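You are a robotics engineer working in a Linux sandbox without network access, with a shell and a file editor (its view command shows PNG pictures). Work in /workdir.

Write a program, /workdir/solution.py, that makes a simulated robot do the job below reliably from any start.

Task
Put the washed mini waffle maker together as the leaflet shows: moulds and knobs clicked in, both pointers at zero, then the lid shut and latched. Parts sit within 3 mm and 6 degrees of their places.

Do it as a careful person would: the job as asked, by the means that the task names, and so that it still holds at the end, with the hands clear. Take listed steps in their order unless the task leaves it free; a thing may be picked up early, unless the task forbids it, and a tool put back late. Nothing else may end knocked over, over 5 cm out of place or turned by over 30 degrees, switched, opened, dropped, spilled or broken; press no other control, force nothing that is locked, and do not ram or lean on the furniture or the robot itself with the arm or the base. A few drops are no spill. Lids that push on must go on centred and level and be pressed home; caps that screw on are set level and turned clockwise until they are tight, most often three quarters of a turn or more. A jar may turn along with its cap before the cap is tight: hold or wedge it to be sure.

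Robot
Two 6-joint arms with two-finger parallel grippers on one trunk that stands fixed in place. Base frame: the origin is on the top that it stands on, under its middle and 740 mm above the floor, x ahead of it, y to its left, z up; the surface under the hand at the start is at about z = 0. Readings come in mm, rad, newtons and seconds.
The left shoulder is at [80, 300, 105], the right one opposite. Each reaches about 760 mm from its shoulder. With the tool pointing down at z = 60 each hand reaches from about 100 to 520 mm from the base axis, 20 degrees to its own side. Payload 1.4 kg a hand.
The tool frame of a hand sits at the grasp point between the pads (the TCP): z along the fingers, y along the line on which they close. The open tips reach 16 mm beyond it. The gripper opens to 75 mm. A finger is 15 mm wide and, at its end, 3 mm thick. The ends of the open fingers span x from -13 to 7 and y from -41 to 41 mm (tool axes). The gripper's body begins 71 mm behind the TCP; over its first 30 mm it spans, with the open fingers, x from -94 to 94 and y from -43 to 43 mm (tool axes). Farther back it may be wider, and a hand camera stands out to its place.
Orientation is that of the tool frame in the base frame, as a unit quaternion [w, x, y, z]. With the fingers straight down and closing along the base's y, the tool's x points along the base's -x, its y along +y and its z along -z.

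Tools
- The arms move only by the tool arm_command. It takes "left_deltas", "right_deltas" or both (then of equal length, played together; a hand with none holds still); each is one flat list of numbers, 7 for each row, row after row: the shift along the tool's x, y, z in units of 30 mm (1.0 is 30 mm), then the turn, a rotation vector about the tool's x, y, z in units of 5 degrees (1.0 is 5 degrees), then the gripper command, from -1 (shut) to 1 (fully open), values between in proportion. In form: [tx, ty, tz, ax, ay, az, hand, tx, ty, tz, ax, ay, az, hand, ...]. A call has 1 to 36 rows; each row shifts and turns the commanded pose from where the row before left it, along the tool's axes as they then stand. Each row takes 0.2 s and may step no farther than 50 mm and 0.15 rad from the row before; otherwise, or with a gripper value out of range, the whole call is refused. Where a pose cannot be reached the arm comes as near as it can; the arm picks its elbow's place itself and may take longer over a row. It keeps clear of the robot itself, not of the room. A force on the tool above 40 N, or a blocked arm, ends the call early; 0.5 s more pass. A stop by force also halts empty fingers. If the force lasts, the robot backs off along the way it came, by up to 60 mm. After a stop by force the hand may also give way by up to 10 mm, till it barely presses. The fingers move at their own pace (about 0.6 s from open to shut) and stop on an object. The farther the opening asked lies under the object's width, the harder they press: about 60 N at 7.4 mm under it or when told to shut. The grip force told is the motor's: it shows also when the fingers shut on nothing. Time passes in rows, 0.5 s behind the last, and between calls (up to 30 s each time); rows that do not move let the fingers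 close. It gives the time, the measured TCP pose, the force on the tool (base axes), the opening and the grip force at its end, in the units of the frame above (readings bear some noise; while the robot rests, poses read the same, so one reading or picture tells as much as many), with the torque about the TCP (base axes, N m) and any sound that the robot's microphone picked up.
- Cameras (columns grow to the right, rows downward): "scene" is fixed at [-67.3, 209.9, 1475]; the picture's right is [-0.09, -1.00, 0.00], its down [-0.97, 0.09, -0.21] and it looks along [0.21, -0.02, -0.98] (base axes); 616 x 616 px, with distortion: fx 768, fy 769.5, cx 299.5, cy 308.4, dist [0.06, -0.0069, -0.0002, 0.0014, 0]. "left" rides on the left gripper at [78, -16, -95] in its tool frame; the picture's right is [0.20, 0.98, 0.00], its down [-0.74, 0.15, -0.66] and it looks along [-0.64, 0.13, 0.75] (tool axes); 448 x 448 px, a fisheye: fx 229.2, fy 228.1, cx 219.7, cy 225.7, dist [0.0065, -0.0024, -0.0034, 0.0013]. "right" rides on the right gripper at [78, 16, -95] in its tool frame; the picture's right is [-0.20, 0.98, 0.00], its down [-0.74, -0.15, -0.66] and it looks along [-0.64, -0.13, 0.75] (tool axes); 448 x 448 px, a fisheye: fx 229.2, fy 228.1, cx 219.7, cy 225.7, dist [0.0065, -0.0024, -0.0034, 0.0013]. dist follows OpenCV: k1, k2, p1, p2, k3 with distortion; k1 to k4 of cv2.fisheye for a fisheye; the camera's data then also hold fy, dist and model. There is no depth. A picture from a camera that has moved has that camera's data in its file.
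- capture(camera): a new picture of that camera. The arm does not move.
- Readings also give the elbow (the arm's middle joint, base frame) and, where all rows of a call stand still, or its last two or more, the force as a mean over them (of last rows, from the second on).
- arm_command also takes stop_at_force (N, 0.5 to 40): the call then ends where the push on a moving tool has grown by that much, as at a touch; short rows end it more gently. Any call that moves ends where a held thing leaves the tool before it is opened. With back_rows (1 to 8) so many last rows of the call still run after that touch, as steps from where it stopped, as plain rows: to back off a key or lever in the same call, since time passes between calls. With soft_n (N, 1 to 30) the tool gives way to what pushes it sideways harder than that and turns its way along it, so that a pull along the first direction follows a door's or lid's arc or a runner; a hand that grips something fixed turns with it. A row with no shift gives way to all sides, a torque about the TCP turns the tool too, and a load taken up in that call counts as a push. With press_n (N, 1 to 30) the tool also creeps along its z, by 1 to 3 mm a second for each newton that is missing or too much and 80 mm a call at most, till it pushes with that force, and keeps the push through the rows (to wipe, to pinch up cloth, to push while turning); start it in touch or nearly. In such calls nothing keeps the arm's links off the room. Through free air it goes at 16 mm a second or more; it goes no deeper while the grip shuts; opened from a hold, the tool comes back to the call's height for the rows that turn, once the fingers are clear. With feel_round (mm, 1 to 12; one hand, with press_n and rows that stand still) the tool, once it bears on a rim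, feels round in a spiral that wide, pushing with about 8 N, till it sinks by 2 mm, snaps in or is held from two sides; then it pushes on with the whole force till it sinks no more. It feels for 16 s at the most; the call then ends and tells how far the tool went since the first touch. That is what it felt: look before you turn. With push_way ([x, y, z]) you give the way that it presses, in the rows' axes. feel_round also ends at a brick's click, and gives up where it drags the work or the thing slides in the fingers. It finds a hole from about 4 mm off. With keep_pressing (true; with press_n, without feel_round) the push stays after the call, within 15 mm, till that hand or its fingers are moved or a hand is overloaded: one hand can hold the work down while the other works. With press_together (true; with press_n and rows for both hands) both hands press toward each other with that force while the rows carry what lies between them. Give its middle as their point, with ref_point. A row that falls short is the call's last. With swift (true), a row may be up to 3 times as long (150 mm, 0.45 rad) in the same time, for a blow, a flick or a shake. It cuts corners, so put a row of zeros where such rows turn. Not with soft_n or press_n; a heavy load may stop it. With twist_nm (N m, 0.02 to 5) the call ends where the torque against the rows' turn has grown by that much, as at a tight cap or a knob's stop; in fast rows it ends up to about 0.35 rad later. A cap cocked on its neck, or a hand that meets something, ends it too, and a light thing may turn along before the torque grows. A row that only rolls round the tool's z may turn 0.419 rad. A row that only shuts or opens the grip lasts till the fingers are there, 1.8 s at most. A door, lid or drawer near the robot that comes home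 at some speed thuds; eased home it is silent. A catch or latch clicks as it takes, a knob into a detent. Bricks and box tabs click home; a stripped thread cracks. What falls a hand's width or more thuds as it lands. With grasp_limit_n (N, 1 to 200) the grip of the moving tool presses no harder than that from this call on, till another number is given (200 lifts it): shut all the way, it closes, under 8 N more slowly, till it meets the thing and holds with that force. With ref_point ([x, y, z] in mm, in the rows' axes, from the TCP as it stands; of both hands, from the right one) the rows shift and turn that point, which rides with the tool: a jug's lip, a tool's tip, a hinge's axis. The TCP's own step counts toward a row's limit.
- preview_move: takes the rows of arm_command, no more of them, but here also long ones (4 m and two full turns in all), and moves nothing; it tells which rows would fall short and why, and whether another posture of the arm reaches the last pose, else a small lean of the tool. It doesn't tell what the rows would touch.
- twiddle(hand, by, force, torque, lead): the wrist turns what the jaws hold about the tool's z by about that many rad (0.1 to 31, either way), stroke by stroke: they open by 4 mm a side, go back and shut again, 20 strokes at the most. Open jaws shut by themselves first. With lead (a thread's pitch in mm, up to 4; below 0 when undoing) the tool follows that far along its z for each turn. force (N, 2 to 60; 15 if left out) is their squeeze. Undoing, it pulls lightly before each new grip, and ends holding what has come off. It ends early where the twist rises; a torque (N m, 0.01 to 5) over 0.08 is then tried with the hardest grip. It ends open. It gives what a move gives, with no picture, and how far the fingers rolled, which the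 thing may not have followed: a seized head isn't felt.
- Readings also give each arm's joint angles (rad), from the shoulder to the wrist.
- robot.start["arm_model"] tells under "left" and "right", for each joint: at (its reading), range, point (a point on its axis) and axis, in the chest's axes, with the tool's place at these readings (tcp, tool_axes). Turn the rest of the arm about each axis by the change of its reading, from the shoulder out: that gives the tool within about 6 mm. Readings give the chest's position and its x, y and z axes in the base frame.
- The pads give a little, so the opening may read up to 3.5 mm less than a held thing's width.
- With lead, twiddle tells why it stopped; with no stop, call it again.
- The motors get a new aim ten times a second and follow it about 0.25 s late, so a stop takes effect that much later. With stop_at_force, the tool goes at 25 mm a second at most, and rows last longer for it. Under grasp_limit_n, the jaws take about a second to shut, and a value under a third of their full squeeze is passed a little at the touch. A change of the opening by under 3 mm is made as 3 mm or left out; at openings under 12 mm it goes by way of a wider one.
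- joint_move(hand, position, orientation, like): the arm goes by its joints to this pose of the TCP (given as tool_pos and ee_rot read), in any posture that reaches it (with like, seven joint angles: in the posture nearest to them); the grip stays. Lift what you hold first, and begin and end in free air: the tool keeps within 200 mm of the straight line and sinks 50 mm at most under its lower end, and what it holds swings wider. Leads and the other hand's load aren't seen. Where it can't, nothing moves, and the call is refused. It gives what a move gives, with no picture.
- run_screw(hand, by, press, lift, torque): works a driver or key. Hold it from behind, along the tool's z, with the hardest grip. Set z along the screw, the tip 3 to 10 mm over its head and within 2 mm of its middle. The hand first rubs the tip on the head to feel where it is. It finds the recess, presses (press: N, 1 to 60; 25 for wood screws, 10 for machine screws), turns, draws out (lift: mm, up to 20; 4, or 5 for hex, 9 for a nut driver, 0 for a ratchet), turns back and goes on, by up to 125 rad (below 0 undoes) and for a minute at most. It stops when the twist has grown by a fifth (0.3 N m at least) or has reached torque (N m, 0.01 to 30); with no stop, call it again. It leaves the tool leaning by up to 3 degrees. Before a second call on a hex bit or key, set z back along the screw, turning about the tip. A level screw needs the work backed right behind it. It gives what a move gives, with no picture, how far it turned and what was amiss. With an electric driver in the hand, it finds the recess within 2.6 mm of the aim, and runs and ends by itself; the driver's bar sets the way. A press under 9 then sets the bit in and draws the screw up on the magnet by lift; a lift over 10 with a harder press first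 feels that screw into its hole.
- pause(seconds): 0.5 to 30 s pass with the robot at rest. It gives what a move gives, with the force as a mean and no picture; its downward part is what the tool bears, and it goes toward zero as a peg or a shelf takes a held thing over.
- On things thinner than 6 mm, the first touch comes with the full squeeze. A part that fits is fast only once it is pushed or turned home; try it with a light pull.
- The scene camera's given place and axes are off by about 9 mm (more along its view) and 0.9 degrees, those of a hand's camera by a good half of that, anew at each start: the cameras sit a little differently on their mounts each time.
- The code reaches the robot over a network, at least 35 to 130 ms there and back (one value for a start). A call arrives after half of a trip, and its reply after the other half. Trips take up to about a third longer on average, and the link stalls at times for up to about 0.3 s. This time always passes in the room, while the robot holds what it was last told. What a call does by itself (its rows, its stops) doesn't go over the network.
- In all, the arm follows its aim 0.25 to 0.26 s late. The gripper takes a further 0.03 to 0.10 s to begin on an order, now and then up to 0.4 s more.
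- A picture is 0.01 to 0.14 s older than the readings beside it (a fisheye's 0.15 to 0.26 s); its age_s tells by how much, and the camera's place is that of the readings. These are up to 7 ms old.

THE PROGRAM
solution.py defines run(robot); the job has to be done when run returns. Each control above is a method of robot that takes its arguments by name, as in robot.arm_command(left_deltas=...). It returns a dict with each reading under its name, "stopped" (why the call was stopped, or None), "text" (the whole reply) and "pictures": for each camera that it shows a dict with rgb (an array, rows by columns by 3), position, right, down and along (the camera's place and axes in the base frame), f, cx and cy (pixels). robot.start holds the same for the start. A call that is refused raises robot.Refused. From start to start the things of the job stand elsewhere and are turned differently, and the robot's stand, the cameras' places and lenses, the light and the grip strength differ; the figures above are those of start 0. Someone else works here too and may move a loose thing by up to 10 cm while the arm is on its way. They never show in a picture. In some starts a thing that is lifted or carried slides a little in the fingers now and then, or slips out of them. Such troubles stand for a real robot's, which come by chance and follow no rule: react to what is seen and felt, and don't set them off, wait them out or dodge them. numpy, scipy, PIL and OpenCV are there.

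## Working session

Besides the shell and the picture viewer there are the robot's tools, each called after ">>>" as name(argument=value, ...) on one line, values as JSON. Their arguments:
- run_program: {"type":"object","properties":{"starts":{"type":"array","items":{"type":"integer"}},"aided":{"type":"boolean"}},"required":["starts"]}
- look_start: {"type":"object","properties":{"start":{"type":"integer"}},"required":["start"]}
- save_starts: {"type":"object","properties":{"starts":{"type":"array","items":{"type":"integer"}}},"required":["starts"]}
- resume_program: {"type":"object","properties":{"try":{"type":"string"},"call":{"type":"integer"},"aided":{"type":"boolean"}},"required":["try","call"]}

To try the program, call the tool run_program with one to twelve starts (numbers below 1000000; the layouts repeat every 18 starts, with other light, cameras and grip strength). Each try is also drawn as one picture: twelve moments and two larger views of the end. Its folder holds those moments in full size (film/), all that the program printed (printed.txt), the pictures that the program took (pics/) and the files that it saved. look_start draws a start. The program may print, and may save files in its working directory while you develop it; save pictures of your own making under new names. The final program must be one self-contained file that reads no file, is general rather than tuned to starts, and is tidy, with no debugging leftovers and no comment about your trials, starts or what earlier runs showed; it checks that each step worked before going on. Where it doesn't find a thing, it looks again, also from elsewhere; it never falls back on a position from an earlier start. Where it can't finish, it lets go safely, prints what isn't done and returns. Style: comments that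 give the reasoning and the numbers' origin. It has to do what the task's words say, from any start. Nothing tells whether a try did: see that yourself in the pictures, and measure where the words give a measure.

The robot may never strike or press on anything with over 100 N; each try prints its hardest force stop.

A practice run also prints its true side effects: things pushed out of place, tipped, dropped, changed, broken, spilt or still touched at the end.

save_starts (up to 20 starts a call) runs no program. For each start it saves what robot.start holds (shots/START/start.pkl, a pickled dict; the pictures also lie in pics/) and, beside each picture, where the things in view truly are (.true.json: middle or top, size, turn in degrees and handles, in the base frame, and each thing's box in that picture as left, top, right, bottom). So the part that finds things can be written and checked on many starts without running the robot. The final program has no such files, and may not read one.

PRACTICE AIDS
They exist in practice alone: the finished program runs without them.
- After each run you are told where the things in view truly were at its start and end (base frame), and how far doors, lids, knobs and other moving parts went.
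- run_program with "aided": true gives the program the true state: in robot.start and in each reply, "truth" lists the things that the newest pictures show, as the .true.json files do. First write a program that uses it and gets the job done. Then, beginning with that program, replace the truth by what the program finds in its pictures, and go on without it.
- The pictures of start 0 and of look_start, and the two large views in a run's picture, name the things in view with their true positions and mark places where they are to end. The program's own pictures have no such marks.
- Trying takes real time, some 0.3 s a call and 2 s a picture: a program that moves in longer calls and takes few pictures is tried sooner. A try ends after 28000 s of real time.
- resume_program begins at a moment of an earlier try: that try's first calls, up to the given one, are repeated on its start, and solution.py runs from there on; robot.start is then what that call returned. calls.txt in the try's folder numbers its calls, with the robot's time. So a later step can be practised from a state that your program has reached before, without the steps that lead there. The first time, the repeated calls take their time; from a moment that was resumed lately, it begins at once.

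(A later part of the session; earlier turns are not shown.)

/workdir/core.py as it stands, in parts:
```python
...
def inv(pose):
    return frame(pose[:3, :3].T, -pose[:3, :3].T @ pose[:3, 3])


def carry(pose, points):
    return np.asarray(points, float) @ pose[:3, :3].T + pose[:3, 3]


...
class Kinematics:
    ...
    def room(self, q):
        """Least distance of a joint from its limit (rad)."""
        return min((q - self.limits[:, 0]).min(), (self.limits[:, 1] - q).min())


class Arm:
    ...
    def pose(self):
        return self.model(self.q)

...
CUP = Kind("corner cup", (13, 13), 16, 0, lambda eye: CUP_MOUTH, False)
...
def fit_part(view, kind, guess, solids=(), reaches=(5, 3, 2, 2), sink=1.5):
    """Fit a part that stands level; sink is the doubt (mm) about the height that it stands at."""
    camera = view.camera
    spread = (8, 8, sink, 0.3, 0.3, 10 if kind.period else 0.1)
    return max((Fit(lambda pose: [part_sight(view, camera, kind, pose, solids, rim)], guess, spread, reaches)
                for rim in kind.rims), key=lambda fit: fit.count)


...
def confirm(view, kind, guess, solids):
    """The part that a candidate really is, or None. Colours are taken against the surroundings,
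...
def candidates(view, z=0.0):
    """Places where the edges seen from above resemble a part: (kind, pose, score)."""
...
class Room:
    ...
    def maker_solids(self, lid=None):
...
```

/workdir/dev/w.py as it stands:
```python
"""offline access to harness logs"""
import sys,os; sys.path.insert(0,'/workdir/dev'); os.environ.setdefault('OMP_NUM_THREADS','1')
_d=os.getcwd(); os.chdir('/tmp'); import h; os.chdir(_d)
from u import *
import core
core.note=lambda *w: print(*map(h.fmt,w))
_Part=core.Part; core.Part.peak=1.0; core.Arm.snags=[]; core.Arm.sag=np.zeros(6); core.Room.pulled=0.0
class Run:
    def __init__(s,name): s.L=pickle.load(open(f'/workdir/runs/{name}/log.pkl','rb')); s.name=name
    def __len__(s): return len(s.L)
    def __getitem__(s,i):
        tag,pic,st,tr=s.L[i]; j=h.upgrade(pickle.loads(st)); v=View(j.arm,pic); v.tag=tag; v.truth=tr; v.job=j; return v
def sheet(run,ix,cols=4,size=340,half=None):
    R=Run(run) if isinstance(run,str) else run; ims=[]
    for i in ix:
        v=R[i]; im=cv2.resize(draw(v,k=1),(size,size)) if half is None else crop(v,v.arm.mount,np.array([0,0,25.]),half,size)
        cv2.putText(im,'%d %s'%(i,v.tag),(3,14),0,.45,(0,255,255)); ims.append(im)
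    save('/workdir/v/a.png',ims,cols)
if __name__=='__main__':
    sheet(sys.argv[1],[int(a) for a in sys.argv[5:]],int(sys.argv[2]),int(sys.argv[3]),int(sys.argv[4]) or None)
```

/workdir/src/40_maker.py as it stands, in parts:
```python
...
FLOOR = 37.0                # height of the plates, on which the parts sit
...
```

```bash
cd /workdir && tail -20 runs/049_start137/notes.txt | cut -c1-200; sed -n 190,201p runs/049_start137/notes.txt; echo; tail -8 runs/049_start139/notes.txt; echo; tail -30 runs/049_start140/notes.txt | cut -c1-200; cd dev; python - <<'E'
from w import *
for r in ('049_start137','049_start139','049_start140'):
    R=Run(r); print(r,len(R))
E
```

```text
423 p82   slid 7.44 [-0.7 -4.3  3.9] [ 5.2 -1.5 -0.1] 24.60
424 p82   slid 2.33 [-6.  -2.6  1.9] [ 5.7 -1.4 -0.4] 24.60
425 p82   slid 1.66 [-12.7  -1.3   1. ] [ 6.6 -0.5 -0.2] 24.60
426 p82   slid 1.22 [-20.9  -4.1   0.1] [ 4.1 -0.9 -0.7] 24.30
427 p82   slid 0.93 [-25.3  -4.9   0.3] [ 5.4 -0.5  0.2] 24.30
428 p82   slid 1.94 [-31.   -7.1   0.6] [ 5.7 -1.8 -1.2] 24.30
429 p82   slid 1.64 [-41.   -7.8  -0.3] [ 5.2 -1.   0.5] 24.30
437 p83 corner cup [-84.   57.8] from [341.8 178.1] cost 21.74 pitch 5.00
440 p84   refit 0.88 21 [ 0.9 -0.7  0.  -0.  -0.   0. ]
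443 p84   came down [-1.4  0.6  1.2] [1, 2]
444 p84   gripped 25.20 [-1.4 -0.3  1.3  0.4 -0.3  0. ]
446 p85   held 0.85 11 4 [ 0.1  0.3 -0.3  0.1 -0.4 -0. ]
446 p85   maker 0.63 405 [ 3.9  0.8 -1.2 -0.1 -0.3 -0.2]
448 p86   held 0.69 9 4 [-0.   0.5 -0.3  0.2  0.4 -0. ]
448 p86   maker 0.60 363 [-0.4 -0.2 -1.3 -0.1 -0.2  0.1]
453 p86   down [-0.4 -0.7  2.1 -0.   0.2 -0.1]
458 p87   maker 0.62 427 [-0.1  0.4 -0.6 -0.  -0.5 -0. ]
458 p87   lie 1.00 0.67 0.60 [0.  3.2 2. ]
458 p87   TRUE lie [0. 0. 0.] none
458 p87 STATE corner cup t 944.10
380 p70   STOP stopped in row 20 (left hand): the held thing left the tool; the commanded pose is now the measured one
380 p70   TEXT arm_command stopped in row 20 (left hand): the held thing left the tool; the commanded pose is now the measured one
380 p70 TROUBLE the arm was stopped: stopped in row 20 (left hand): the held thing left the tool; the commanded pose is now the measured one
383 p70 LOST at [323.3 429.6  77. ] [-92.5 -61.2  77. ]
389 p73   maker 0.70 411 [-1.3 -1.2 -0.7 -0.   0.1 -0. ]
389 p73   lie 1.00 0.22 0.36 [-6.1  3.5  4. ]
391 p74   maker 0.74 589 [ 0.2  1.4 -0.9  0.2  0.2  0.3]
391 p74   lie 1.00 0.21 0.26 [-4.  0.  4.]
393 p75   maker 0.70 398 [ 0.1 -0.9 -0.3  0.   0.1 -0.2]
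393 p75   lie 1.00 0.20 0.35 [-6.1  3.5  4. ]
393 p75   TRUE lie None none
395 p76 corner cup [-84.  -57.8] from [182.2 301. ] cost 49.28 pitch 20.00

247 p45   maker 0.76 411 [ 0.4  1.1  0.1  0.  -0.1  0.1]
249 p46   held 0.67 72 2 [-1.   0.6  0.6  0.7 -0.6 -0.1]
249 p46   maker 0.72 392 [ 0.1 -0.4 -0.3 -0.1 -0.1 -0.2]
252 p46   down [ 0.7  0.2  0.9  0.4 -0.4  0.4]
253 p46   press 12 [369.6 250.   59.4] [19.2  1.8] 0
254 p46   press 20 [369.1 249.9  57.4] [19.2  1.8] 1
255 p46     eased [-4.7  1.8  4.6]
260 p46 STATE mould t 586.10

235 p48   press 12 [456.4 248.9  60.2] [9.7 0.8] 0
236 p48   press 20 [456.2 249.3  59.5] [10.9  0.6] 0
237 p48   press 25 [455.8 249.7  57.9] [11.6  0.6] 1
238 p48     eased [-9.5  1.7  7.3]
239 p48   STOP stopped in row 1 (left hand): the force on the tool passed its limit at 40 N (the readings are from after the stop); the
239 p48   TEXT arm_command stopped in row 1 (left hand): the force on the tool passed its limit at 40 N (the readings are from after the stop); the commanded pose is now the measured one
243 p48 STATE mould t 544.80
246 p49 drag [-169.6  -85.7    0. ]
246 p49 hold mould [639.8 109.5] 0 None lean 36.00 cost 56.48
248 p50   refit 0.81 92 [-0.7 -1.8 -0.  -0.  -0.1 -0.2]
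252 p50   came down [-2.5  0.3  4.7] [1, 2]
253 p50   left 190.55 14.02 [-5.6  2.4  4.5]
254 p50   left 152.71 13.37 [ 9.  -3.6  5.6]
255 p50   left 89.45 12.95 [ 8.2 -3.7  4.2]
256 p50   left 28.97 12.21 [ 6.2 -4.7  5.1]
257 p50   left -1.64 12.03 [ 5.9 -4.7  4.2]
266 p51 mould [ -34.5 -148.3] from [480.8  17.5] cost 8.32 pitch 20.00
269 p52   refit 0.84 109 [-0.1  0.5 -0.1 -0.1 -0.1 -0. ]
272 p52   came down [-1.4 -0.2  1.6] [1, 2]
273 p52   gripped 52.90 [-0.7  0.1  2.   0.2 -0.  -0.2]
276 p53   held 0.77 85 2 [-0.4  0.6  0.4  0.7 -0.4 -0.3]
276 p53   maker 0.76 404 [ 0.6  0.8 -0.3 -0.1 -0.2 -0.1]
278 p54   held 0.73 80 2 [-0.1  0.6  0.2  0.8 -0.7 -0.5]
278 p54   maker 0.69 384 [ 0.5 -0.1 -0.6 -0.1 -0.3 -0.1]
284 p54   down [ 0.  -0.4  2.2  0.3 -0.1  0. ]
285 p54   press 12 [387.2 320.7  60.8] [19.4  0.6] 0
286 p54   press 20 [387.  320.5  60.4] [19.9  0.7] 0
287 p54   press 25 [386.7 321.1  58.8] [20.5  0.8] 1
288 p54     eased [-8.2  0.6  6.3]
293 p54 STATE mould t 652.50
049_start137 143
049_start139 87
049_start140 99
```

```bash
cd /workdir && cat src/10_geometry.py src/20_arm.py
```

```text
"""Put the mini waffle maker together as its leaflet shows, then shut and latch it.

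The order is the leaflet's: four moulds in the base, four in the lid, two drip troughs, four corner
cups, the two knobs with their pointers at zero, the lid, the latch. The left arm does it all, as the
right one does not reach the maker.

The motors' readings are off by more than the seats' play of about 1 mm. So the hand's camera first
calibrates itself and the arm, and then measures each part, and each seat together with the held
part, from close above. A step counts as done when it is heard to click or is seen to sit right;
after a trouble the hand is freed, the place is looked over and the step is tried again.
Sizes of the things and of the hand were measured in the cameras' pictures.
"""
import itertools

import cv2
import numpy as np
from scipy.ndimage import gaussian_filter1d, maximum_filter1d
from scipy.optimize import least_squares
from scipy.spatial.transform import Rotation


class Trouble(Exception):
    """A step did not work; the text says what was seen or felt."""


# --------------------------------------------------------------------------- geometry
# Poses are 4x4 matrices. Lengths are in mm; angles are in degrees unless marked as rad.

def rot(vector):
    """Rotation matrix of a rotation vector (rad)."""
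    return cv2.Rodrigues(np.asarray(vector, float).reshape(3, 1))[0]


def frame(turn=np.eye(3), place=(0, 0, 0)):
    pose = np.eye(4)
    pose[:3, :3], pose[:3, 3] = turn, place
    return pose


def shift(x=0.0, y=0.0, z=0.0):
    return frame(place=(x, y, z))


def spin(x=0.0, y=0.0, z=0.0):
    return frame(rot(np.radians([x, y, z])))


def inv(pose):
    return frame(pose[:3, :3].T, -pose[:3, :3].T @ pose[:3, 3])


def carry(pose, points):
    return np.asarray(points, float) @ pose[:3, :3].T + pose[:3, 3]


def from_six(six):
    """Pose from a shift and a rotation vector (rad)."""
    return frame(rot(six[3:]), six[:3])


def to_six(pose):
    return np.r_[pose[:3, 3], Rotation.from_matrix(pose[:3, :3]).as_rotvec()]


def yaw_of(pose):
    return np.degrees(np.arctan2(pose[1, 0], pose[0, 0]))


def wrap(angle, period=360.0):
    return (angle + period / 2) % period - period / 2


def flat(x, y, yaw=0.0, z=0.0):
    """Pose of a thing that stands level."""
    return shift(x, y, z) @ spin(z=yaw)


def gap(a, b):
    """Level distance between two poses."""
    return float(np.hypot(*(a[:2, 3] - b[:2, 3])))


def tool_down(place, yaw=0.0, pitch=0.0):
    """Tool pose with the fingers down, swung forward by pitch toward the heading yaw.
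    The hand's camera then sits behind the fingers and looks along the heading."""
    return flat(place[0], place[1], yaw, place[2]) @ spin(y=180 - pitch)


# A solid is a box with rounded upright edges, as a row: the inverse of its middle's pose (12),
# its half sizes (3) and the radius of the rounding.

def solid(pose, xs, ys, zs, radius=0.0):
    low, high = np.array([xs, ys, zs], float).T
    return np.r_[inv(pose @ shift(*(low + high) / 2))[:3].ravel(), (high - low) / 2, radius]


def within(solids, points):
    """The points in the axes of each solid."""
    rows = solids[:, :12].reshape(-1, 3, 4)
    return points @ rows[:, :, :3].transpose(0, 2, 1) + rows[:, None, :, 3]


def distances(solids, points):
    """Distance of each point from the nearest solid; negative inside one."""
    def corner(a, b):
        return np.hypot(np.maximum(a, 0), np.maximum(b, 0)) + np.minimum(np.maximum(a, b), 0)
    beyond, radius = np.abs(within(solids, points)) - solids[:, None, 12:15], solids[:, 15, None]
    return corner(corner(beyond[..., 0] + radius, beyond[..., 1] + radius) - radius, beyond[..., 2]).min(0)


def hidden(solids, eye, points):
    """Which points lie behind a solid as seen from the eye."""
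    if not len(solids):
        return np.zeros(len(points), bool)
    start, half = within(solids, points), solids[:, None, 12:15]
    way = within(solids, eye[None]) - start + 1e-9
    a, b = (-half - start) / way, (half - start) / way
    enter, leave = np.minimum(a, b).max(2), np.maximum(a, b).min(2)
    return ((enter < leave) & (leave > 0) & (enter < 1)).any(0)



# --------------------------------------------------------------------------- the arm

JOINTS = [0, 1, 3, 4, 5, 6]     # the readings list seven angles; the third is not a joint
# Friction lets each joint rest up to this far behind its command (rad). A joint that is always
# eased in from the same side lags by the same amount, so the tool repeats to about 0.5 mm.
DEAD_BAND = np.array([0.006, 0.024, 0.013, 0.019, 0.016, 0.016])
BACK_OFF = np.array([0.020, 0.060, 0.045, 0.050, 0.045, 0.045])     # where the easing begins
EASE = (0.6, 0.3, 0.13, 0.05, 0.015, 0.0)
NEAR = 165.0                # this close to the foot, the shoulder hardly lifts the tool any more
STRAIGHT_ELBOW = 0.42       # rad; the arm is stretched out at 0.24
BENT_ELBOW = 0.85           # with less, the force readings grow so unsteady that they stop the arm in free air
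# The robot keeps these points of the hand (x, y, z) so far from the axis of the shoulder's housing,
# which stands 34 mm ahead of the foot's axis between z = 52 and 122 (measured with preview_move).
GUARDED = np.array([(74, -16, -92, 55), (-77, 29, -79, 73), (-65, -24, -77, 72), (-13, 40, -63, 58),
                    (-10, -43, -72, 54), (-3, -21, -16, 60), (-3, 21, -16, 60)], float)
MOUNT = frame(rot(np.radians([-34.4, -28.0, 74.8])), (78, -16, -95.5))     # the camera on the tool, as specified


class Kinematics:
    """The arm as its motors see it, from robot.start["arm_model"]."""

    def __init__(self, model, chest):
        self.rest = np.array(model["at"])[JOINTS]
        self.limits = np.array(model["range"])[JOINTS]
        self.limits[2, 0] = STRAIGHT_ELBOW
        self.points = np.array(model["point"])[JOINTS] + chest
        axes = np.array(model["axis"])[JOINTS]
        self.axes = axes / np.linalg.norm(axes, axis=1, keepdims=True)
        u, _, vt = np.linalg.svd(np.array(model["tool_axes"]).T)
        self.tool = frame(u @ vt, np.array(model["tcp"]) + chest)

    def chain(self, q):
        """The tool's pose, and each joint's axis with a point on it."""
        turn, place = np.eye(3), np.zeros(3)
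        axes, points = np.zeros((6, 3)), np.zeros((6, 3))
        for i in range(6):
            axes[i], points[i] = turn @ self.axes[i], turn @ self.points[i] + place
            turn = turn @ rot(self.axes[i] * (q[i] - self.rest[i]))
            place = points[i] - turn @ self.points[i]
        return frame(turn, place) @ self.tool, axes, points

    def forward(self, q, jacobian=False):
        pose, axes, points = self.chain(q)
        if jacobian:
            return pose, np.vstack([np.cross(axes, pose[:3, 3] - points).T, axes.T])
        return pose

    def inverse(self, pose, q):
        """Joint angles near q that give the pose, or None."""
        weight = np.array([1, 1, 1, 200, 200, 200.0])       # 200 mm: the wrist's length
        for _ in range(25):
            now, jacobian = self.forward(q, True)
            turn = Rotation.from_matrix(pose[:3, :3] @ now[:3, :3].T).as_rotvec()
            error = np.r_[pose[:3, 3] - now[:3, 3], turn] * weight
            if np.abs(error).max() < 0.01:
                return q
            jacobian *= weight[:, None]
            step = np.linalg.solve(jacobian.T @ jacobian + 4 * np.eye(6), jacobian.T @ error)
            q = q + step * min(1.0, 0.4 / np.abs(step).max())
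            q[2] = max(q[2], 0.27)                          # keep the elbow up
        return None

    def room(self, q):
        """Least distance of a joint from its limit (rad)."""
        return min((q - self.limits[:, 0]).min(), (self.limits[:, 1] - q).min())


class Arm:
    """An arm with its gripper and camera. Sizes are given for the left one; the right is its mirror image.

    The motors' readings are off by a constant for each joint and a small lean of the base, and
    the camera is off on its mount. These are measured from pictures; every pose that goes in or
    out of this class is a true one.
    """

    def __init__(self, robot, side):
        self.robot, self.side, self.sign = robot, side, 1 if side == "left" else -1
        self.kin = Kinematics(robot.start["arm_model"][side], np.array(robot.start["chest position"]))
        self.foot = self.kin.points[0, :2]
        self.mirror = np.diag([1, self.sign, 1, 1])
        self.offsets, self.base, self.mount = np.zeros(6), np.eye(4), self.mirror @ MOUNT @ np.diag([self.sign, 1, 1, 1])
        self.neighbour = solid(shift(y=-self.foot[1]), (0, 500), (-60, 60), (90, 450))      # the other arm, parked
        self.sag = np.zeros(6)              # what the joints lag by beyond DEAD_BAND
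        self.opening, self.snaps, self.clicks = 75.0, 0, 0
        self.q = self.kin.rest
        self.aim = self.q_aim = None        # the command, which rows are relative to
        self.cut_short = False              # whether the robot has altered the command
        self.snags = []                     # poses that have been tried in vain
        self.read(robot.start)

    # ---- model

    def model(self, q):
        return self.base @ self.kin.forward(q + self.offsets)

    @property
    def pose(self):
        return self.model(self.q)

    def joints(self, pose, margin=0.07):
        """Joint angles for a true pose, or None. The margin leaves room for BACK_OFF."""
        guess = self.kin.rest.copy()
        way = pose[:2, 3] - self.foot
        guess[0] = -self.sign * np.arctan2(way[1], way[0])
        guess[5] = np.radians(wrap(np.degrees(guess[0] + self.sign * np.arctan2(-pose[0, 1], pose[1, 1]))))
        q = self.kin.inverse(inv(self.base) @ pose, guess)
        if q is None or self.kin.room(q - self.offsets) < margin:
            return None
        return q - self.offsets

    def leeway(self, q):
        """How far the hand is from the zone round the shoulder that the robot bars it from."""
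        hand = spin(z=self.sign * np.degrees(q[0])) @ shift(*-self.foot) @ self.kin.forward(q) @ self.mirror
        x, y, z = carry(hand, GUARDED[:, :3]).T
        return (np.linalg.norm([x - 34, y, z - np.clip(z, 52, 122)], axis=0) - GUARDED[:, 3]).min()

    def outward(self, pose):
        """The level direction from the foot to a pose, and how far the pose lies inside 170 mm from the foot."""
        way = np.r_[pose[:2, 3] - self.foot, 0]
        return way / np.linalg.norm(way), max(170 - np.linalg.norm(way), 0)

    def lifters(self, q):
        """The two joints that lower the tool onto q: shoulder and elbow, or elbow and wrist near the foot."""
        return [2, 3] if np.linalg.norm(self.kin.forward(q)[:2, 3] - self.foot) < NEAR else [1, 2]

    def sides(self, q):
        """The way that each joint turns as it is eased in to q. The lifters turn against each other."""
        sides = np.ones(6)
        sides[self.lifters(q)[1]] = -1
        return sides

    def backed(self, q):
        return q - self.sides(q) * BACK_OFF

    def above(self, q, height):
        """Joint angles that lie this high over q and from which the lifters alone bring the tool
        straight down to q."""
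        joints = self.lifters(q)
        for _ in range(4):
            pose, jacobian = self.kin.forward(q + self.offsets, True)
            first, second = (pose[:2, 3] - self.foot) @ jacobian[:2, joints]
            step = np.zeros(6)
            step[joints] = -1, np.clip(first / second, 0, 0.6 if joints[0] == 1 else 2)
            q = q + step * height / 4 / (jacobian[2] @ step)
        return q

    # ---- calls to the robot

    def call(self, control, **arguments):
        try:
            return self.read(getattr(self.robot, control)(**arguments))
        except self.robot.Refused as refusal:
            raise Trouble("the robot refused a move: %s" % refusal)

    def read(self, reply):
        w, x, y, z = reply[self.side + "_ee_rot"]
        self.reading = frame(Rotation.from_quat([x, y, z, w]).as_matrix(), reply[self.side + "_tool_pos"])
        angles = np.array(reply[self.side + "_joint angles"])[JOINTS]
        q = self.kin.inverse(self.reading, angles)      # the tool's place is the steadier reading
        self.q = angles if q is None else q
        self.width = reply[self.side + "_gripper_width"]
        self.force = np.array(reply[self.side + "_wrist_force"])
        heard = reply.get("text", "").partition("heard:")[2].partition("\n")[0]
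        self.snaps += "snap" in heard
        self.clicks += "click" in heard
        return reply

    def sync(self):
        """Make the command known again: stops and presses move it. Needs free air.
        Close to its shoulder the robot refuses this, so the hand then draws outward first."""
        for _ in range(5):
            q = np.clip(self.q, self.kin.limits[:, 0] + 0.01, self.kin.limits[:, 1] - 0.01)
            self.aim, self.q_aim, self.cut_short = self.kin.forward(q), q, False
            x, y, z, w = Rotation.from_matrix(self.aim[:3, :3]).as_quat()
            try:
                return self.call("joint_move", hand=self.side, position=self.aim[:3, 3].tolist(),
                                 orientation=[float(w), float(x), float(y), float(z)])
            except Trouble:
                self.slide(self.outward(self.pose)[0] * 15 + [0, 0, 8], 2)
        raise Trouble("the robot finds no way for the arm")

    def send(self, steps, **options):
        """Play steps, each a shift and a rotation vector in the tool's axes, with the present opening."""
        grip = np.clip(self.opening / 37.5 - 1, -1, 1)
        rows = [[*step[:3] / 30, *np.degrees(step[3:]) / 5, grip] for step in steps]
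        for i in range(0, len(rows), 36):
            reply = self.call("arm_command", **{self.side + "_deltas": np.ravel(rows[i:i + 36]).tolist()}, **options)
            self.cut_short |= "out of reach" in reply["text"]
            if reply["stopped"]:
                self.aim, self.q_aim = self.reading, self.q
                break
        return reply

    def play(self, path, **options):
        """Command a list of joint angles, a row for each, or more where the step is long."""
        steps = []
        for q in path:
            q = np.clip(q, self.kin.limits[:, 0] + 0.005, self.kin.limits[:, 1] - 0.005)
            six = to_six(inv(self.aim) @ self.kin.forward(q))
            count = int(max(np.linalg.norm(six[:3]) / 42, np.linalg.norm(six[3:]) / 0.13)) + 1
            for between in np.linspace(self.q_aim, q, count + 1)[1:]:
                pose = self.kin.forward(between)
                steps.append(to_six(inv(self.aim) @ pose))
                self.aim = pose
            self.q_aim = q
        return self.send(steps, **options)

    def move(self, path, **options):
        """Play a path through free air."""
        reply = self.play(path, **options)
        if reply["stopped"]:
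            raise Trouble("the arm was stopped: %s" % reply["stopped"])
        if self.cut_short:
            self.sync()
        return reply

    def grip(self, opening, rows=3, **options):
        self.opening = opening
        return self.send(np.zeros((rows, 6)), **options)

    # ---- moves

    def line(self, start, goal, step=12.0):
        """Joint path along a straight line between two true poses."""
        six = to_six(inv(start) @ goal)
        count = int(max(np.linalg.norm(six[:3]) / step, np.linalg.norm(six[3:]) / 0.1)) + 1
        path = [self.joints(start @ from_six(six * (i + 1) / count), 0.0) for i in range(count)]
        return [q for q in path if q is not None]

    def raised(self, q, height):
        """q lifted to at least this height; where the wrist is at its limit the tool tips up.
        Near the foot the way slants outward, away from the shoulder, once it is over the parts."""
        pose = self.model(q)
        if pose[2, 3] >= height:
            return q
        way, inside = self.outward(pose)
        lifted = shift(*way[:2] * np.clip(2 * (height - max(pose[2, 3], 44)), 0, inside), height - pose[2, 3]) @ pose
        high = self.kin.inverse(inv(self.base) @ lifted, q + self.offsets)
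        if high is not None and self.kin.room(high - self.offsets) > 0.01:
            return high - self.offsets
        if not inside:
            return self.above(q, height - pose[2, 3])
        for share in np.r_[np.linspace(0.2, 1, 5), 1]:      # by the three big joints alone
            miss = (pose + share * (lifted - pose) - self.model(q))[:3, 3]
            q = q + np.r_[np.linalg.solve(self.kin.forward(q + self.offsets, True)[1][:3, :3], miss), 0, 0, 0]
        return q

    def column(self, q, height):
        """Path from q straight up to the height."""
        return [q] + [self.raised(q, level) for level in np.arange(height, self.model(q)[2, 3], -15.0)[::-1]]

    def across(self, stations, height):
        """Path through these joint angles that nowhere sinks under the height."""
        return [self.raised(q, height) for a, b in zip(stations, stations[1:])
                for q in np.linspace(a, b, int(np.abs(b - a).max() / 0.09) + 2)[1:]]

    def settle(self, q, tolerance=np.inf, path=None):
        """Come to rest at q from its sides, learning the sag until the tool is within tolerance.
        The path, if any, leads to where the easing begins."""
        back = self.backed(q)
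        for attempt in range(5):
            if attempt or path is None:
                path = [(self.q_aim + back) / 2]
            goal = q + self.sag + self.sides(q) * DEAD_BAND
            self.move(path + [back, back] + [goal + (back - goal) * e for e in EASE])
            miss = np.linalg.norm(self.pose[:3, 3] - self.model(q)[:3, 3])
            if miss > 25:
                raise Trouble("the hand stays %.0f mm from its aim" % miss)
            self.sag = np.clip(self.sag + 0.7 * (q - self.q), -0.02, 0.02)
            if miss < tolerance * (1 + attempt / 4):
                return
            if miss > 8:        # more than friction accounts for
                self.sync()

    def descend(self, q):
        """From a settled pose given by above(), go down to q: the other joints stay stuck."""
        start, goal, joints = self.q_aim.copy(), self.q_aim.copy(), self.lifters(q)
        goal[joints] = (q + self.sag + self.sides(q) * DEAD_BAND)[joints]
        return self.play([goal + (start - goal) * e for e in (0.85, 0.65, 0.45) + EASE[1:]])

    def follow(self, path, slack, most=30.0, force=None):
        """Go along a joint path under a load; yields after each call how far the tool trails (mm).
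        The soft wrist gives way to the load, so the three big joints put the command ahead by what
        the tool trailed, up to most. While it trails by more than slack, a point is tried again."""
        lead, last = np.zeros(3), self.q
        for i, q in enumerate(path):
            friction, last = DEAD_BAND * np.tanh((q - last) / 0.004), q
            jacobian = self.kin.forward(q + self.offsets, True)[1]
            options = {} if force is None else {"grasp_limit_n": float(force[i])}
            for _ in range(3):
                goal = q + self.sag + friction + np.r_[np.linalg.solve(jacobian[:3, :3], lead), 0, 0, 0]
                self.move(list(np.linspace(self.q_aim, goal, 4)[1:]), **options)
                trail = self.model(q)[:3, 3] - self.pose[:3, 3]
                lead = 0.95 * lead + 0.7 * trail
                lead *= min(1, most / np.linalg.norm(lead))
                yield np.linalg.norm(trail)
                if np.linalg.norm(trail) < slack:
                    break

    def creep(self, way, turn):
        """Shift the tool by a few millimetres in the level, or turn it by a few degrees about the vertical.
        Only the foot's joint and the wrist's pitch and roll move, which leaves the height alone.
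        Their command runs ahead, step by step, till friction gives and the readings follow."""
        start, joints = self.pose, [0, 3, 5]
        weight = np.array([1, 1, 40.0])         # 40 mm: a part's corner
        jacobian = self.kin.forward(self.q + self.offsets, True)[1][np.ix_([0, 1, 5], joints)] * weight[:, None]
        wanted = np.r_[way, np.radians(turn)] * weight
        for _ in range(10):
            left = wanted - np.r_[(self.pose - start)[:2, 3], np.radians(yaw_of(self.pose @ inv(start)))] * weight
            note("    creep", left, self.pose[2, 3] - start[2, 3])
            if left @ wanted < 0.15 * wanted @ wanted:
                return
            step = np.zeros(6)
            step[joints] = np.linalg.solve(jacobian, left * min(1, 2.5 / np.linalg.norm(left)))
            self.move([self.q_aim + step] * 2)

    def slide(self, way, rows=1, **options):
        """Shift the command by way (base axes), in so many rows."""
        return self.send([np.r_[self.pose[:3, :3].T @ way / rows, 0, 0, 0]] * rows, **options)

    def press(self, force, way=(0, 0, 0), rows=5):
        """Bear straight down with the force, while the command shifts by way."""
        down = self.pose[:3, :3].T @ [0, 0, -1]
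        return self.slide(np.array(way, float), rows, press_n=force, push_way=down.tolist())

    def press_home(self):
        """Press ever harder till something snaps, which takes up to 25 N; returns whether it did."""
        snaps = self.snaps
        for force in (12, 20, 25, 30):
            if self.snaps == snaps:
                self.press(force)
                note("  press", force, self.pose[:3, 3], np.degrees(self.pose[:2, 2]), self.snaps - snaps)
        for _ in range(3):      # under the push, the fingers would shoot down as they open
            self.press(3)
            note("    eased", self.force)
            if self.force[2] < 14:      # the joints' friction alone reads up to that
                break
        return self.snaps > snaps

    def rise(self, height):
        """Lift by this much. After a press the command lies deep below the tool, so it is raised
        in steps until the readings follow. The way slants outward near the foot and inward far from it."""
        goal = self.pose[2, 3] + height
        for _ in range(14):
            if self.pose[2, 3] > goal:
                break
            way, inside = self.outward(self.pose)
            slant = min(inside, 20) - 20 * (self.q[2] < BENT_ELBOW)
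            self.slide(way * slant * (self.pose[2, 3] > 40) + [0, 0, 16], 2)
        self.sync()

    def look(self):
        return View(self, self.robot.capture(camera=self.side)["pictures"][self.side])
```

```bash
cd /workdir/dev && cat u.py | head -60; python - <<'E'
from w import *
R=Run('049_start137')
print([(i,R.L[i][0][:22]) for i in range(70,143)])
E
python w.py 049_start137 3 440 0 71 72 73 74 75 99
```

```text
import sys,pickle,glob,time; sys.path.insert(0,'/workdir')
from core import *
np.set_printoptions(precision=2,suppress=True,linewidth=170)
class Fake:
    def __init__(s,start): s.start=start
def draw(view,sights=(),k=2,gam=.7):
    im=cv2.resize((255*(view.rgb/255.)**gam).astype(np.uint8),None,fx=k,fy=k,interpolation=cv2.INTER_CUBIC)
    for s in sights:
        cam,m=s[0],s[1]; hits=s[2] if len(s)>2 and len(s[2])==len(m) else np.ones(len(m),bool)
        for u,h in zip(view.project(cam,m[:,:3]),hits): cv2.circle(im,tuple((((u+.5)*k-.5)*16).astype(int).tolist()),16,(0,255,0) if h else (255,0,255),-1,cv2.LINE_AA,4)
    return np.ascontiguousarray(im[::-1,::-1])
def save(f,ims,cols=None):
    if isinstance(ims,list):
        cols=cols or len(ims); ims=list(ims)
        while len(ims)%cols: ims.append(ims[0]*0)
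        ims=np.vstack([np.hstack(ims[i:i+cols]) for i in range(0,len(ims),cols)])
    cv2.imwrite(f,ims[...,::-1])
def load(f):
    L=pickle.load(open(f,'rb')); arm=Arm(Fake(L['start'])); arm.offsets,arm.base,arm.mount=L['cal']; V=[]
    for tag,r,p,t in L['log']:
        arm.read(r); v=View(arm,p); v.tag=tag; v.truth=t; V.append(v)
    return L,arm,V
def crop(view,cam,pt,half=40,size=320,sights=(),gam=.7):
    u=view.project(cam,pt); k=size/(2*half)
    A=np.array([[-k,0,size/2+k*u[0]],[0,-k,size/2+k*u[1]]])
    im=cv2.warpAffine((255*(view.rgb/255.)**gam).astype(np.uint8),A,(size,size),flags=cv2.INTER_CUBIC)
    for s in sights:
        c,m=s[0],s[1]; hits=s[2] if len(s)>2 and len(s[2])==len(m) else np.ones(len(m),bool)
        for p,h in zip(view.project(c,m[:,:3]),hits): cv2.circle(im,tuple(((A@np.r_[p,1])*16).astype(int).tolist()),24,(0,255,0) if h else (255,0,255),-1,cv2.LINE_AA,4)
    return im
[(70, 'refit<come_down'), (71, 'recover<install'), (72, 'recover<install'), (73, 'close_views<lie_of'), (74, 'close_views<lie_of'), (75, 'close_views<lie_of'), (76, 'inspect<choose'), (77, 'refit<come_down'), (78, 'line_up<put'), (79, 'line_up<put'), (80, 'close_views<lie_of'), (81, 'inspect<choose'), (82, 'refit<come_down'), (83, 'inspect<choose'), (84, 'refit<come_down'), (85, 'line_up<put'), (86, 'line_up<put'), (87, 'close_views<lie_of'), (88, 'inspect<choose'), (89, 'inspect<choose'), (90, 'inspect<choose'), (91, 'inspect<choose'), (92, 'inspect<choose'), (93, 'inspect<choose'), (94, 'look_from<survey'), (95, 'look_from<survey'), (96, 'look_from<survey'), (97, 'look_from<survey'), (98, 'look_from<survey'), (99, 'look_from<survey'), (100, 'look_from<survey'), (101, 'look_from<survey'), (102, 'look_from<survey'), (103, 'look_from<look_into_ga'), (104, 'look_from<maker_views'),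 (105, 'look_from<maker_views'), (106, 'look_from<maker_views'), (107, 'look_from<maker_views'), (108, 'look_from<maker_views'), (109, 'inspect<choose'), (110, 'look_from<survey'), (111, 'look_from<survey'), (112, 'look_from<survey'), (113, 'look_from<survey'), (114, 'look_from<survey'), (115, 'look_from<survey'), (116, 'look_from<survey'), (117, 'look_from<survey'), (118, 'look_from<look_into_ga'), (119, 'look_from<maker_views'), (120, 'look_from<maker_views'), (121, 'look_from<maker_views'), (122, 'look_from<maker_views'), (123, 'look_from<maker_views'), (124, 'inspect<choose'), (125, 'inspect<choose'), (126, 'look_from<survey'), (127, 'look_from<survey'), (128, 'look_from<survey'), (129, 'look_from<survey'), (130, 'look_from<survey'), (131, 'look_from<survey'), (132, 'look_from<survey'), (133, 'look_from<survey'), (134, 'look_from<survey'), (135, 'look_from<look_into_ga'), (136, 'look_from<maker_views'), (137, 'look_from<maker_views'), (138, 'look_from<maker_views'), (139, 'look_from<maker_views'), (140, 'look_from<maker_views'), (141, 'inspect<choose'), (142, 'inspect<choose')]
```

View /workdir/v/a.png

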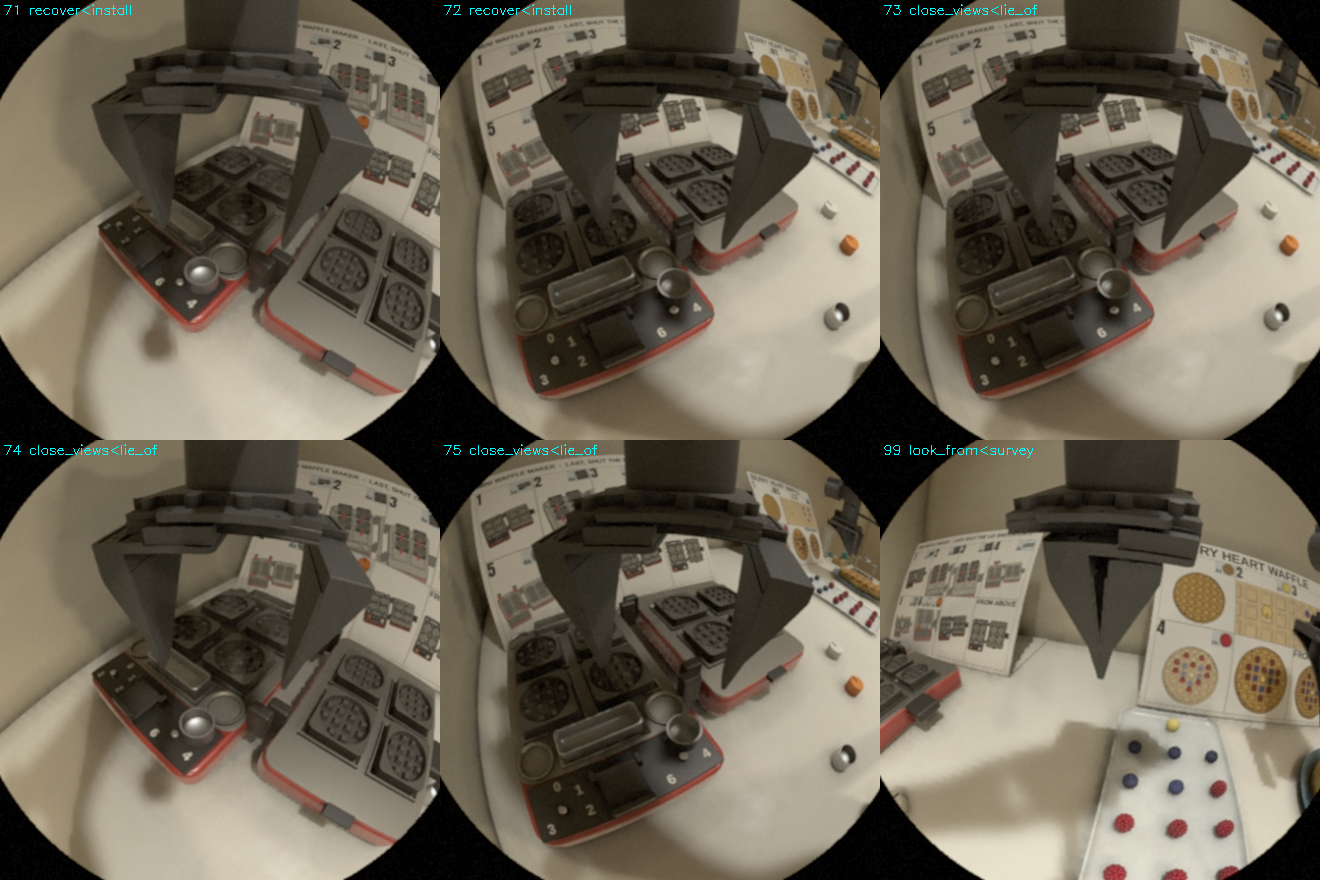

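```bash
cd /workdir && cat src/30_vision.py | sed -n 1,125p; grep -n "FLOOR" src/40_maker.py | head -3; cd dev; cat > t90.py <<'E'
from w import *
R=Run('049_start137')
for i in (71,72,74,75,104,105,106,107,108):
    v=R[i]; j=v.job; M=j.room.maker
    print(i,[ (t['name'],t['centre']) for t in (v.truth['things'] if isinstance(v.truth,dict) else v.truth or []) if 'cup' in t['name']] if v.truth else None)
    for z in (FLOOR+2,):
        for k,p,s in candidates(v,z):
            l=carry(inv(M),p[:3,3])
            if np.hypot(l[0]+115,l[1]+55)<25:
                f=fit_part(v,CUP,p,np.array(j.room.maker_solids()),sink=3); c=confirm(v,CUP,p,np.array(j.room.maker_solids()))
                print('  ',k.name,l,'%.2f'%s,'fit %.2f %d'%(f.share,f.count),carry(inv(M),f.pose[:3,3]),c and c.weight)
E
python t90.py
```

```text
# --------------------------------------------------------------------------- pictures and edges
# There is no depth, but every thing's shape is known. A thing is found by laying short pieces of
# its edges ("marks") over a picture and moving them until they lie on the picture's edges.
# A mark is a row: point (3), direction along the edge (3), direction across it (3), kind, half length.

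LINE, BRIGHTER, DARKER, EITHER = 0, 1, -1, 2    # a dark line, or a step toward the "across" side


def edge(start, end, across, kind, spacing=9.0):
    start, end = np.array(start, float), np.array(end, float)
    length = np.linalg.norm(end - start)
    count = max(1, round(length / spacing))
    return np.array([np.r_[start + (end - start) * (i + 0.5) / count, (end - start) / length, across,
                           kind, length / count / 2] for i in range(count)])


def rectangle(half_x, half_y, z, side, kind, corner=2.0, spacing=9.0):
    """The four straight sides; "across" points outward (side 1) or inward (side -1)."""
    x, y = half_x - corner, half_y - corner
    return np.vstack([edge((s * half_x, -y, z), (s * half_x, y, z), (s * side, 0, 0), kind, spacing)
                      for s in (1, -1)] +
                     [edge((-x, s * half_y, z), (x, s * half_y, z), (0, s * side, 0), kind, spacing)
                      for s in (1, -1)])


def circle(radius, z, side, kind, count=16):
    angles = (np.arange(count) + 0.5) * 2 * np.pi / count
    return np.array([[radius * c, radius * s, z, -s, c, 0, side * c, side * s, 0, kind, 1.5]
                     for c, s in zip(np.cos(angles), np.sin(angles))])


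def moved(pose, marks):
    turn = pose[:3, :3].T
    return np.hstack([carry(pose, marks[:, :3]), marks[:, 3:6] @ turn, marks[:, 6:9] @ turn, marks[:, 9:]])


def facing(marks, eye):
    """Sine of the angle under which the eye sees the wall that each mark's "across" stands on."""
    sight = eye - marks[:, :3]
    return (sight * marks[:, 6:9]).sum(1) / np.linalg.norm(sight, axis=1)


# Outline of the fingers as the hand's camera sees it, in the tool's axes with the fingers
# shut: side, ends of the edge, outward direction, least opening at which it shows.
FINGER_EDGES = [
    (1, (6.2, 22.56, -65.8), (6.09, 22.67, -52.96), (0, 1, 0), 0),
    (1, (6.37, 21.28, -48.15), (6.97, 5.02, -10.86), (0, 1, 0), 0),
    (1, (7.24, 4.42, -4.47), (7.22, 1.43, 12.13), (0, 1, 0), 0),
    (1, (-50.11, 2.84, -34.51), (-7.18, -0.33, 10.75), (0, -1, 0), 8),
    (1, (6.98, -23.46, -65.38), (6.59, -33.85, -65.48), (0, 0, 1), 55),
    (-1, (4.7, -26.02, -57.76), (4.93, -8.0, -15.08), (0, -1, 0), 0),
    (-1, (4.68, -6.44, -8.86), (4.5, -3.12, 10.0), (0, -1, 0), 0),
    (-1, (-51.64, -1.65, -36.15), (-9.7, 0.91, 10.59), (0, 1, 0), 44),
    (-1, (1.12, -24.05, -63.19), (-25.18, -23.73, -63.36), (0, -1, -0.3), 44)]
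FINGER_HULL = np.array([[7, 0, 16], [7, 3, 16], [-3, 0, 16], [-3, 3, 16], [7, 27, -60], [-55, 27, -60],
                        [-55, 0, -40], [7, 0, -70], [7, 27, -72]], float)


class View:
    """A picture of the hand's fisheye camera, with the readings that belong to it."""

    def __init__(self, arm, picture):
        self.arm, self.q, self.width = arm, arm.q.copy(), arm.width
        self.rgb = np.ascontiguousarray(picture["rgb"])
        self.gray = self.rgb.astype(np.float32).mean(2)
        self.focal = np.array([picture["f"], picture["fy"]])
        self.centre = np.array([picture["cx"], picture["cy"]])
        self.dist = picture["dist"]
        self.mask = None

    @property
    def camera(self):
        return self.arm.model(self.q) @ self.arm.mount

    def project(self, camera, points):
        local = (np.asarray(points, float) - camera[:3, 3]) @ camera[:3, :3]
        radius = np.hypot(local[..., 0], local[..., 1]) + 1e-9
        angle = np.arctan2(radius, local[..., 2])
        square, k = np.minimum(angle, 1.4) ** 2, self.dist
        bent = angle * (1 + square * (k[0] + square * (k[1] + square * (k[2] + square * k[3]))))
        return local[..., :2] * (bent / radius)[..., None] * self.focal + self.centre

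    @property
    def free(self):
        """Pixels inside the lens's circle that show neither the fingers nor the gripper's body."""
        if self.mask is None:
            mask = np.ones(self.gray.shape, np.uint8)
            cv2.circle(mask, tuple(np.round(self.centre).astype(int).tolist()), 252, 0, -1)
            body = [[x, y, z] for x in (-94, 8) for y in (-43, 0, 43) for z in (-68, -150)]
            fingers = [(FINGER_HULL + [0, self.width / 2, 0]) * [1, side, 1] for side in (1, -1)]
            for corners in fingers + [body]:
                outline = cv2.convexHull(self.project(self.arm.mount, corners).astype(np.int32))
                cv2.fillConvexPoly(mask, outline, 1)
            mask[[0, -1]] = mask[:, [0, -1]] = 1
            self.mask = cv2.dilate(mask, np.ones((7, 7), np.uint8)) == 0
        return self.mask

    def shows(self, camera, points):
        pixel = np.round(self.project(camera, points)).astype(int).clip(0, len(self.gray) - 1)
        return self.free[pixel[..., 1], pixel[..., 0]]

    def sample(self, image, pixels, how=cv2.INTER_CUBIC):
        grid = pixels.reshape(len(pixels), -1, 2).astype(np.float32)
        values = cv2.remap(image, grid, None, how, borderMode=cv2.BORDER_REPLICATE)
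        return values.reshape(pixels.shape[:-1] + image.shape[2:])

    def find_edges(self, camera, marks, reach):
        """For each mark, the best edge of its kind within reach (pixels) across it: its place,
        the direction across in the picture, and its contrast relative to the brightness there."""
        blur, fine = max(0.8, reach / 5), 0.5
        along = marks[:, None, 3:6] * marks[:, 10, None, None] * np.linspace(-0.8, 0.8, 5)[:, None]
        pixels = self.project(camera, marks[:, None, :3] + along)
        across = (pixels[:, 4] - pixels[:, 0])[:, ::-1] * [-1, 1]
        across /= np.linalg.norm(across, axis=1, keepdims=True) + 1e-9
        side = self.project(camera, marks[:, :3] + marks[:, 6:9] / 2) - pixels[:, 2]
        across *= np.where((side * across).sum(1, keepdims=True) < 0, -1, 1)
        steps = np.arange(-reach - 3, reach + 3.01, fine)
        profile = self.sample(self.gray, pixels[:, :, None] + across[:, None, None] * steps[:, None]).mean(1)
        slope = gaussian_filter1d(profile, blur / fine, order=1) * blur / fine
        bend = gaussian_filter1d(profile, blur / fine, order=2) * (blur / fine) ** 2
        kind = marks[:, 9:10]
        signal = np.where(kind == LINE, bend, np.where(kind == EITHER, np.abs(slope), slope * kind))
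        contrast = (signal - (kind == LINE) * np.abs(slope) / 2) / (gaussian_filter1d(profile, 6) + 10)
        peak = (signal >= np.roll(signal, 1, 1)) & (signal > np.roll(signal, -1, 1)) & (np.abs(steps) <= reach)
6:FLOOR = 37.0                # height of the plates, on which the parts sit
19:    z = FLOOR + RIM / 2
59:    points, pixels = plan_view(view, view.camera, view.arm.model(view.q)[:2, 3], half, FLOOR, step)
71 None
   corner cup [-139.44  -55.62   39.  ] 0.60 fit 0.42 10 [-141.64  -57.37   39.12] None
   timer knob [-115.34  -57.68   39.  ] 0.66 fit 0.58 14 [-114.3   -56.63   35.09] None
72 None
   corner cup [-136.42  -44.88   39.  ] 0.71 fit 0.46 11 [-136.02  -45.71   39.73] None
   corner cup [-126.84  -59.52   39.  ] 0.52 fit 0.54 13 [-127.19  -58.95   37.02] None
   timer knob [-136.48  -43.38   39.  ] 0.32 fit 0.38 9 [-139.44  -43.74   39.12] None
   timer knob [-117.96  -56.17   39.  ] 0.58 fit 0.71 17 [-114.04  -58.32   35.09] 0.9290985279203792
   timer knob [-92.6  -52.18  39.  ] 0.54 fit 0.62 15 [-95.   -54.51  38.63] None
74 None
   mould [-125.76  -59.95   39.  ] 0.37 fit 0.21 5 [-126.19  -64.03   38.26] None
   corner cup [-138.05  -52.93   39.  ] 0.57 fit 0.33 8 [-136.65  -54.4    38.87] None
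   corner cup [-123.84  -32.85   39.  ] 0.52 fit 0.29 7 [-120.84  -32.78   39.7 ] None
   timer knob [-113.89  -56.48   39.  ] 0.61 fit 0.96 23 [-112.66  -54.12   33.72] None
75 None
   mould [-120.94  -59.49   39.  ] 0.30 fit 0.42 10 [-123.36  -57.65   38.93] None
   corner cup [-126.05  -41.66   39.  ] 0.69 fit 0.38 9 [-123.95  -42.29   37.77] None
   timer knob [-119.95  -44.45   39.  ] 0.48 fit 0.29 7 [-120.97  -43.84   39.24] None
104 None
105 None
   timer knob [-121.74  -59.83   39.  ] 0.42 fit 0.38 9 [-123.62  -60.22   38.17] None
106 None
   corner cup [-134.65  -45.33   39.  ] 0.48 fit 0.38 9 [-135.8   -45.59   37.96] None
   corner cup [-115.34  -40.08   39.  ] 0.59 fit 0.42 10 [-115.89  -39.31   38.6 ] None
   timer knob [-130.45  -37.66   39.  ] 0.44 fit 0.29 7 [-129.97  -39.51   39.14] None
   timer knob [-120.47  -62.79   39.  ] 0.57 fit 0.42 10 [-120.45  -60.87   36.65] None
   timer knob [-117.02  -35.64   39.  ] 0.40 fit 0.42 10 [-115.91  -39.29   38.68] None
107 None
   mould [-123.54  -50.05   39.  ] 0.36 fit 0.46 11 [-123.26  -42.73   40.64] None
   mould [-121.17  -72.47   39.  ] 0.32 fit 0.42 10 [-122.23  -65.08   39.01] None
   corner cup [-131.84  -68.38   39.  ] 0.56 fit 0.46 11 [-131.42  -68.8    38.79] None
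   corner cup [-125.56  -36.62   39.  ] 0.68 fit 0.54 13 [-123.14  -37.01   37.75] None
   timer knob [-125.51  -38.11   39.  ] 0.44 fit 0.54 13 [-123.05  -37.36   37.95] None
   timer knob [-121.64  -60.48   39.  ] 0.64 fit 0.50 12 [-121.57  -60.67   37.19] None
108 None
```

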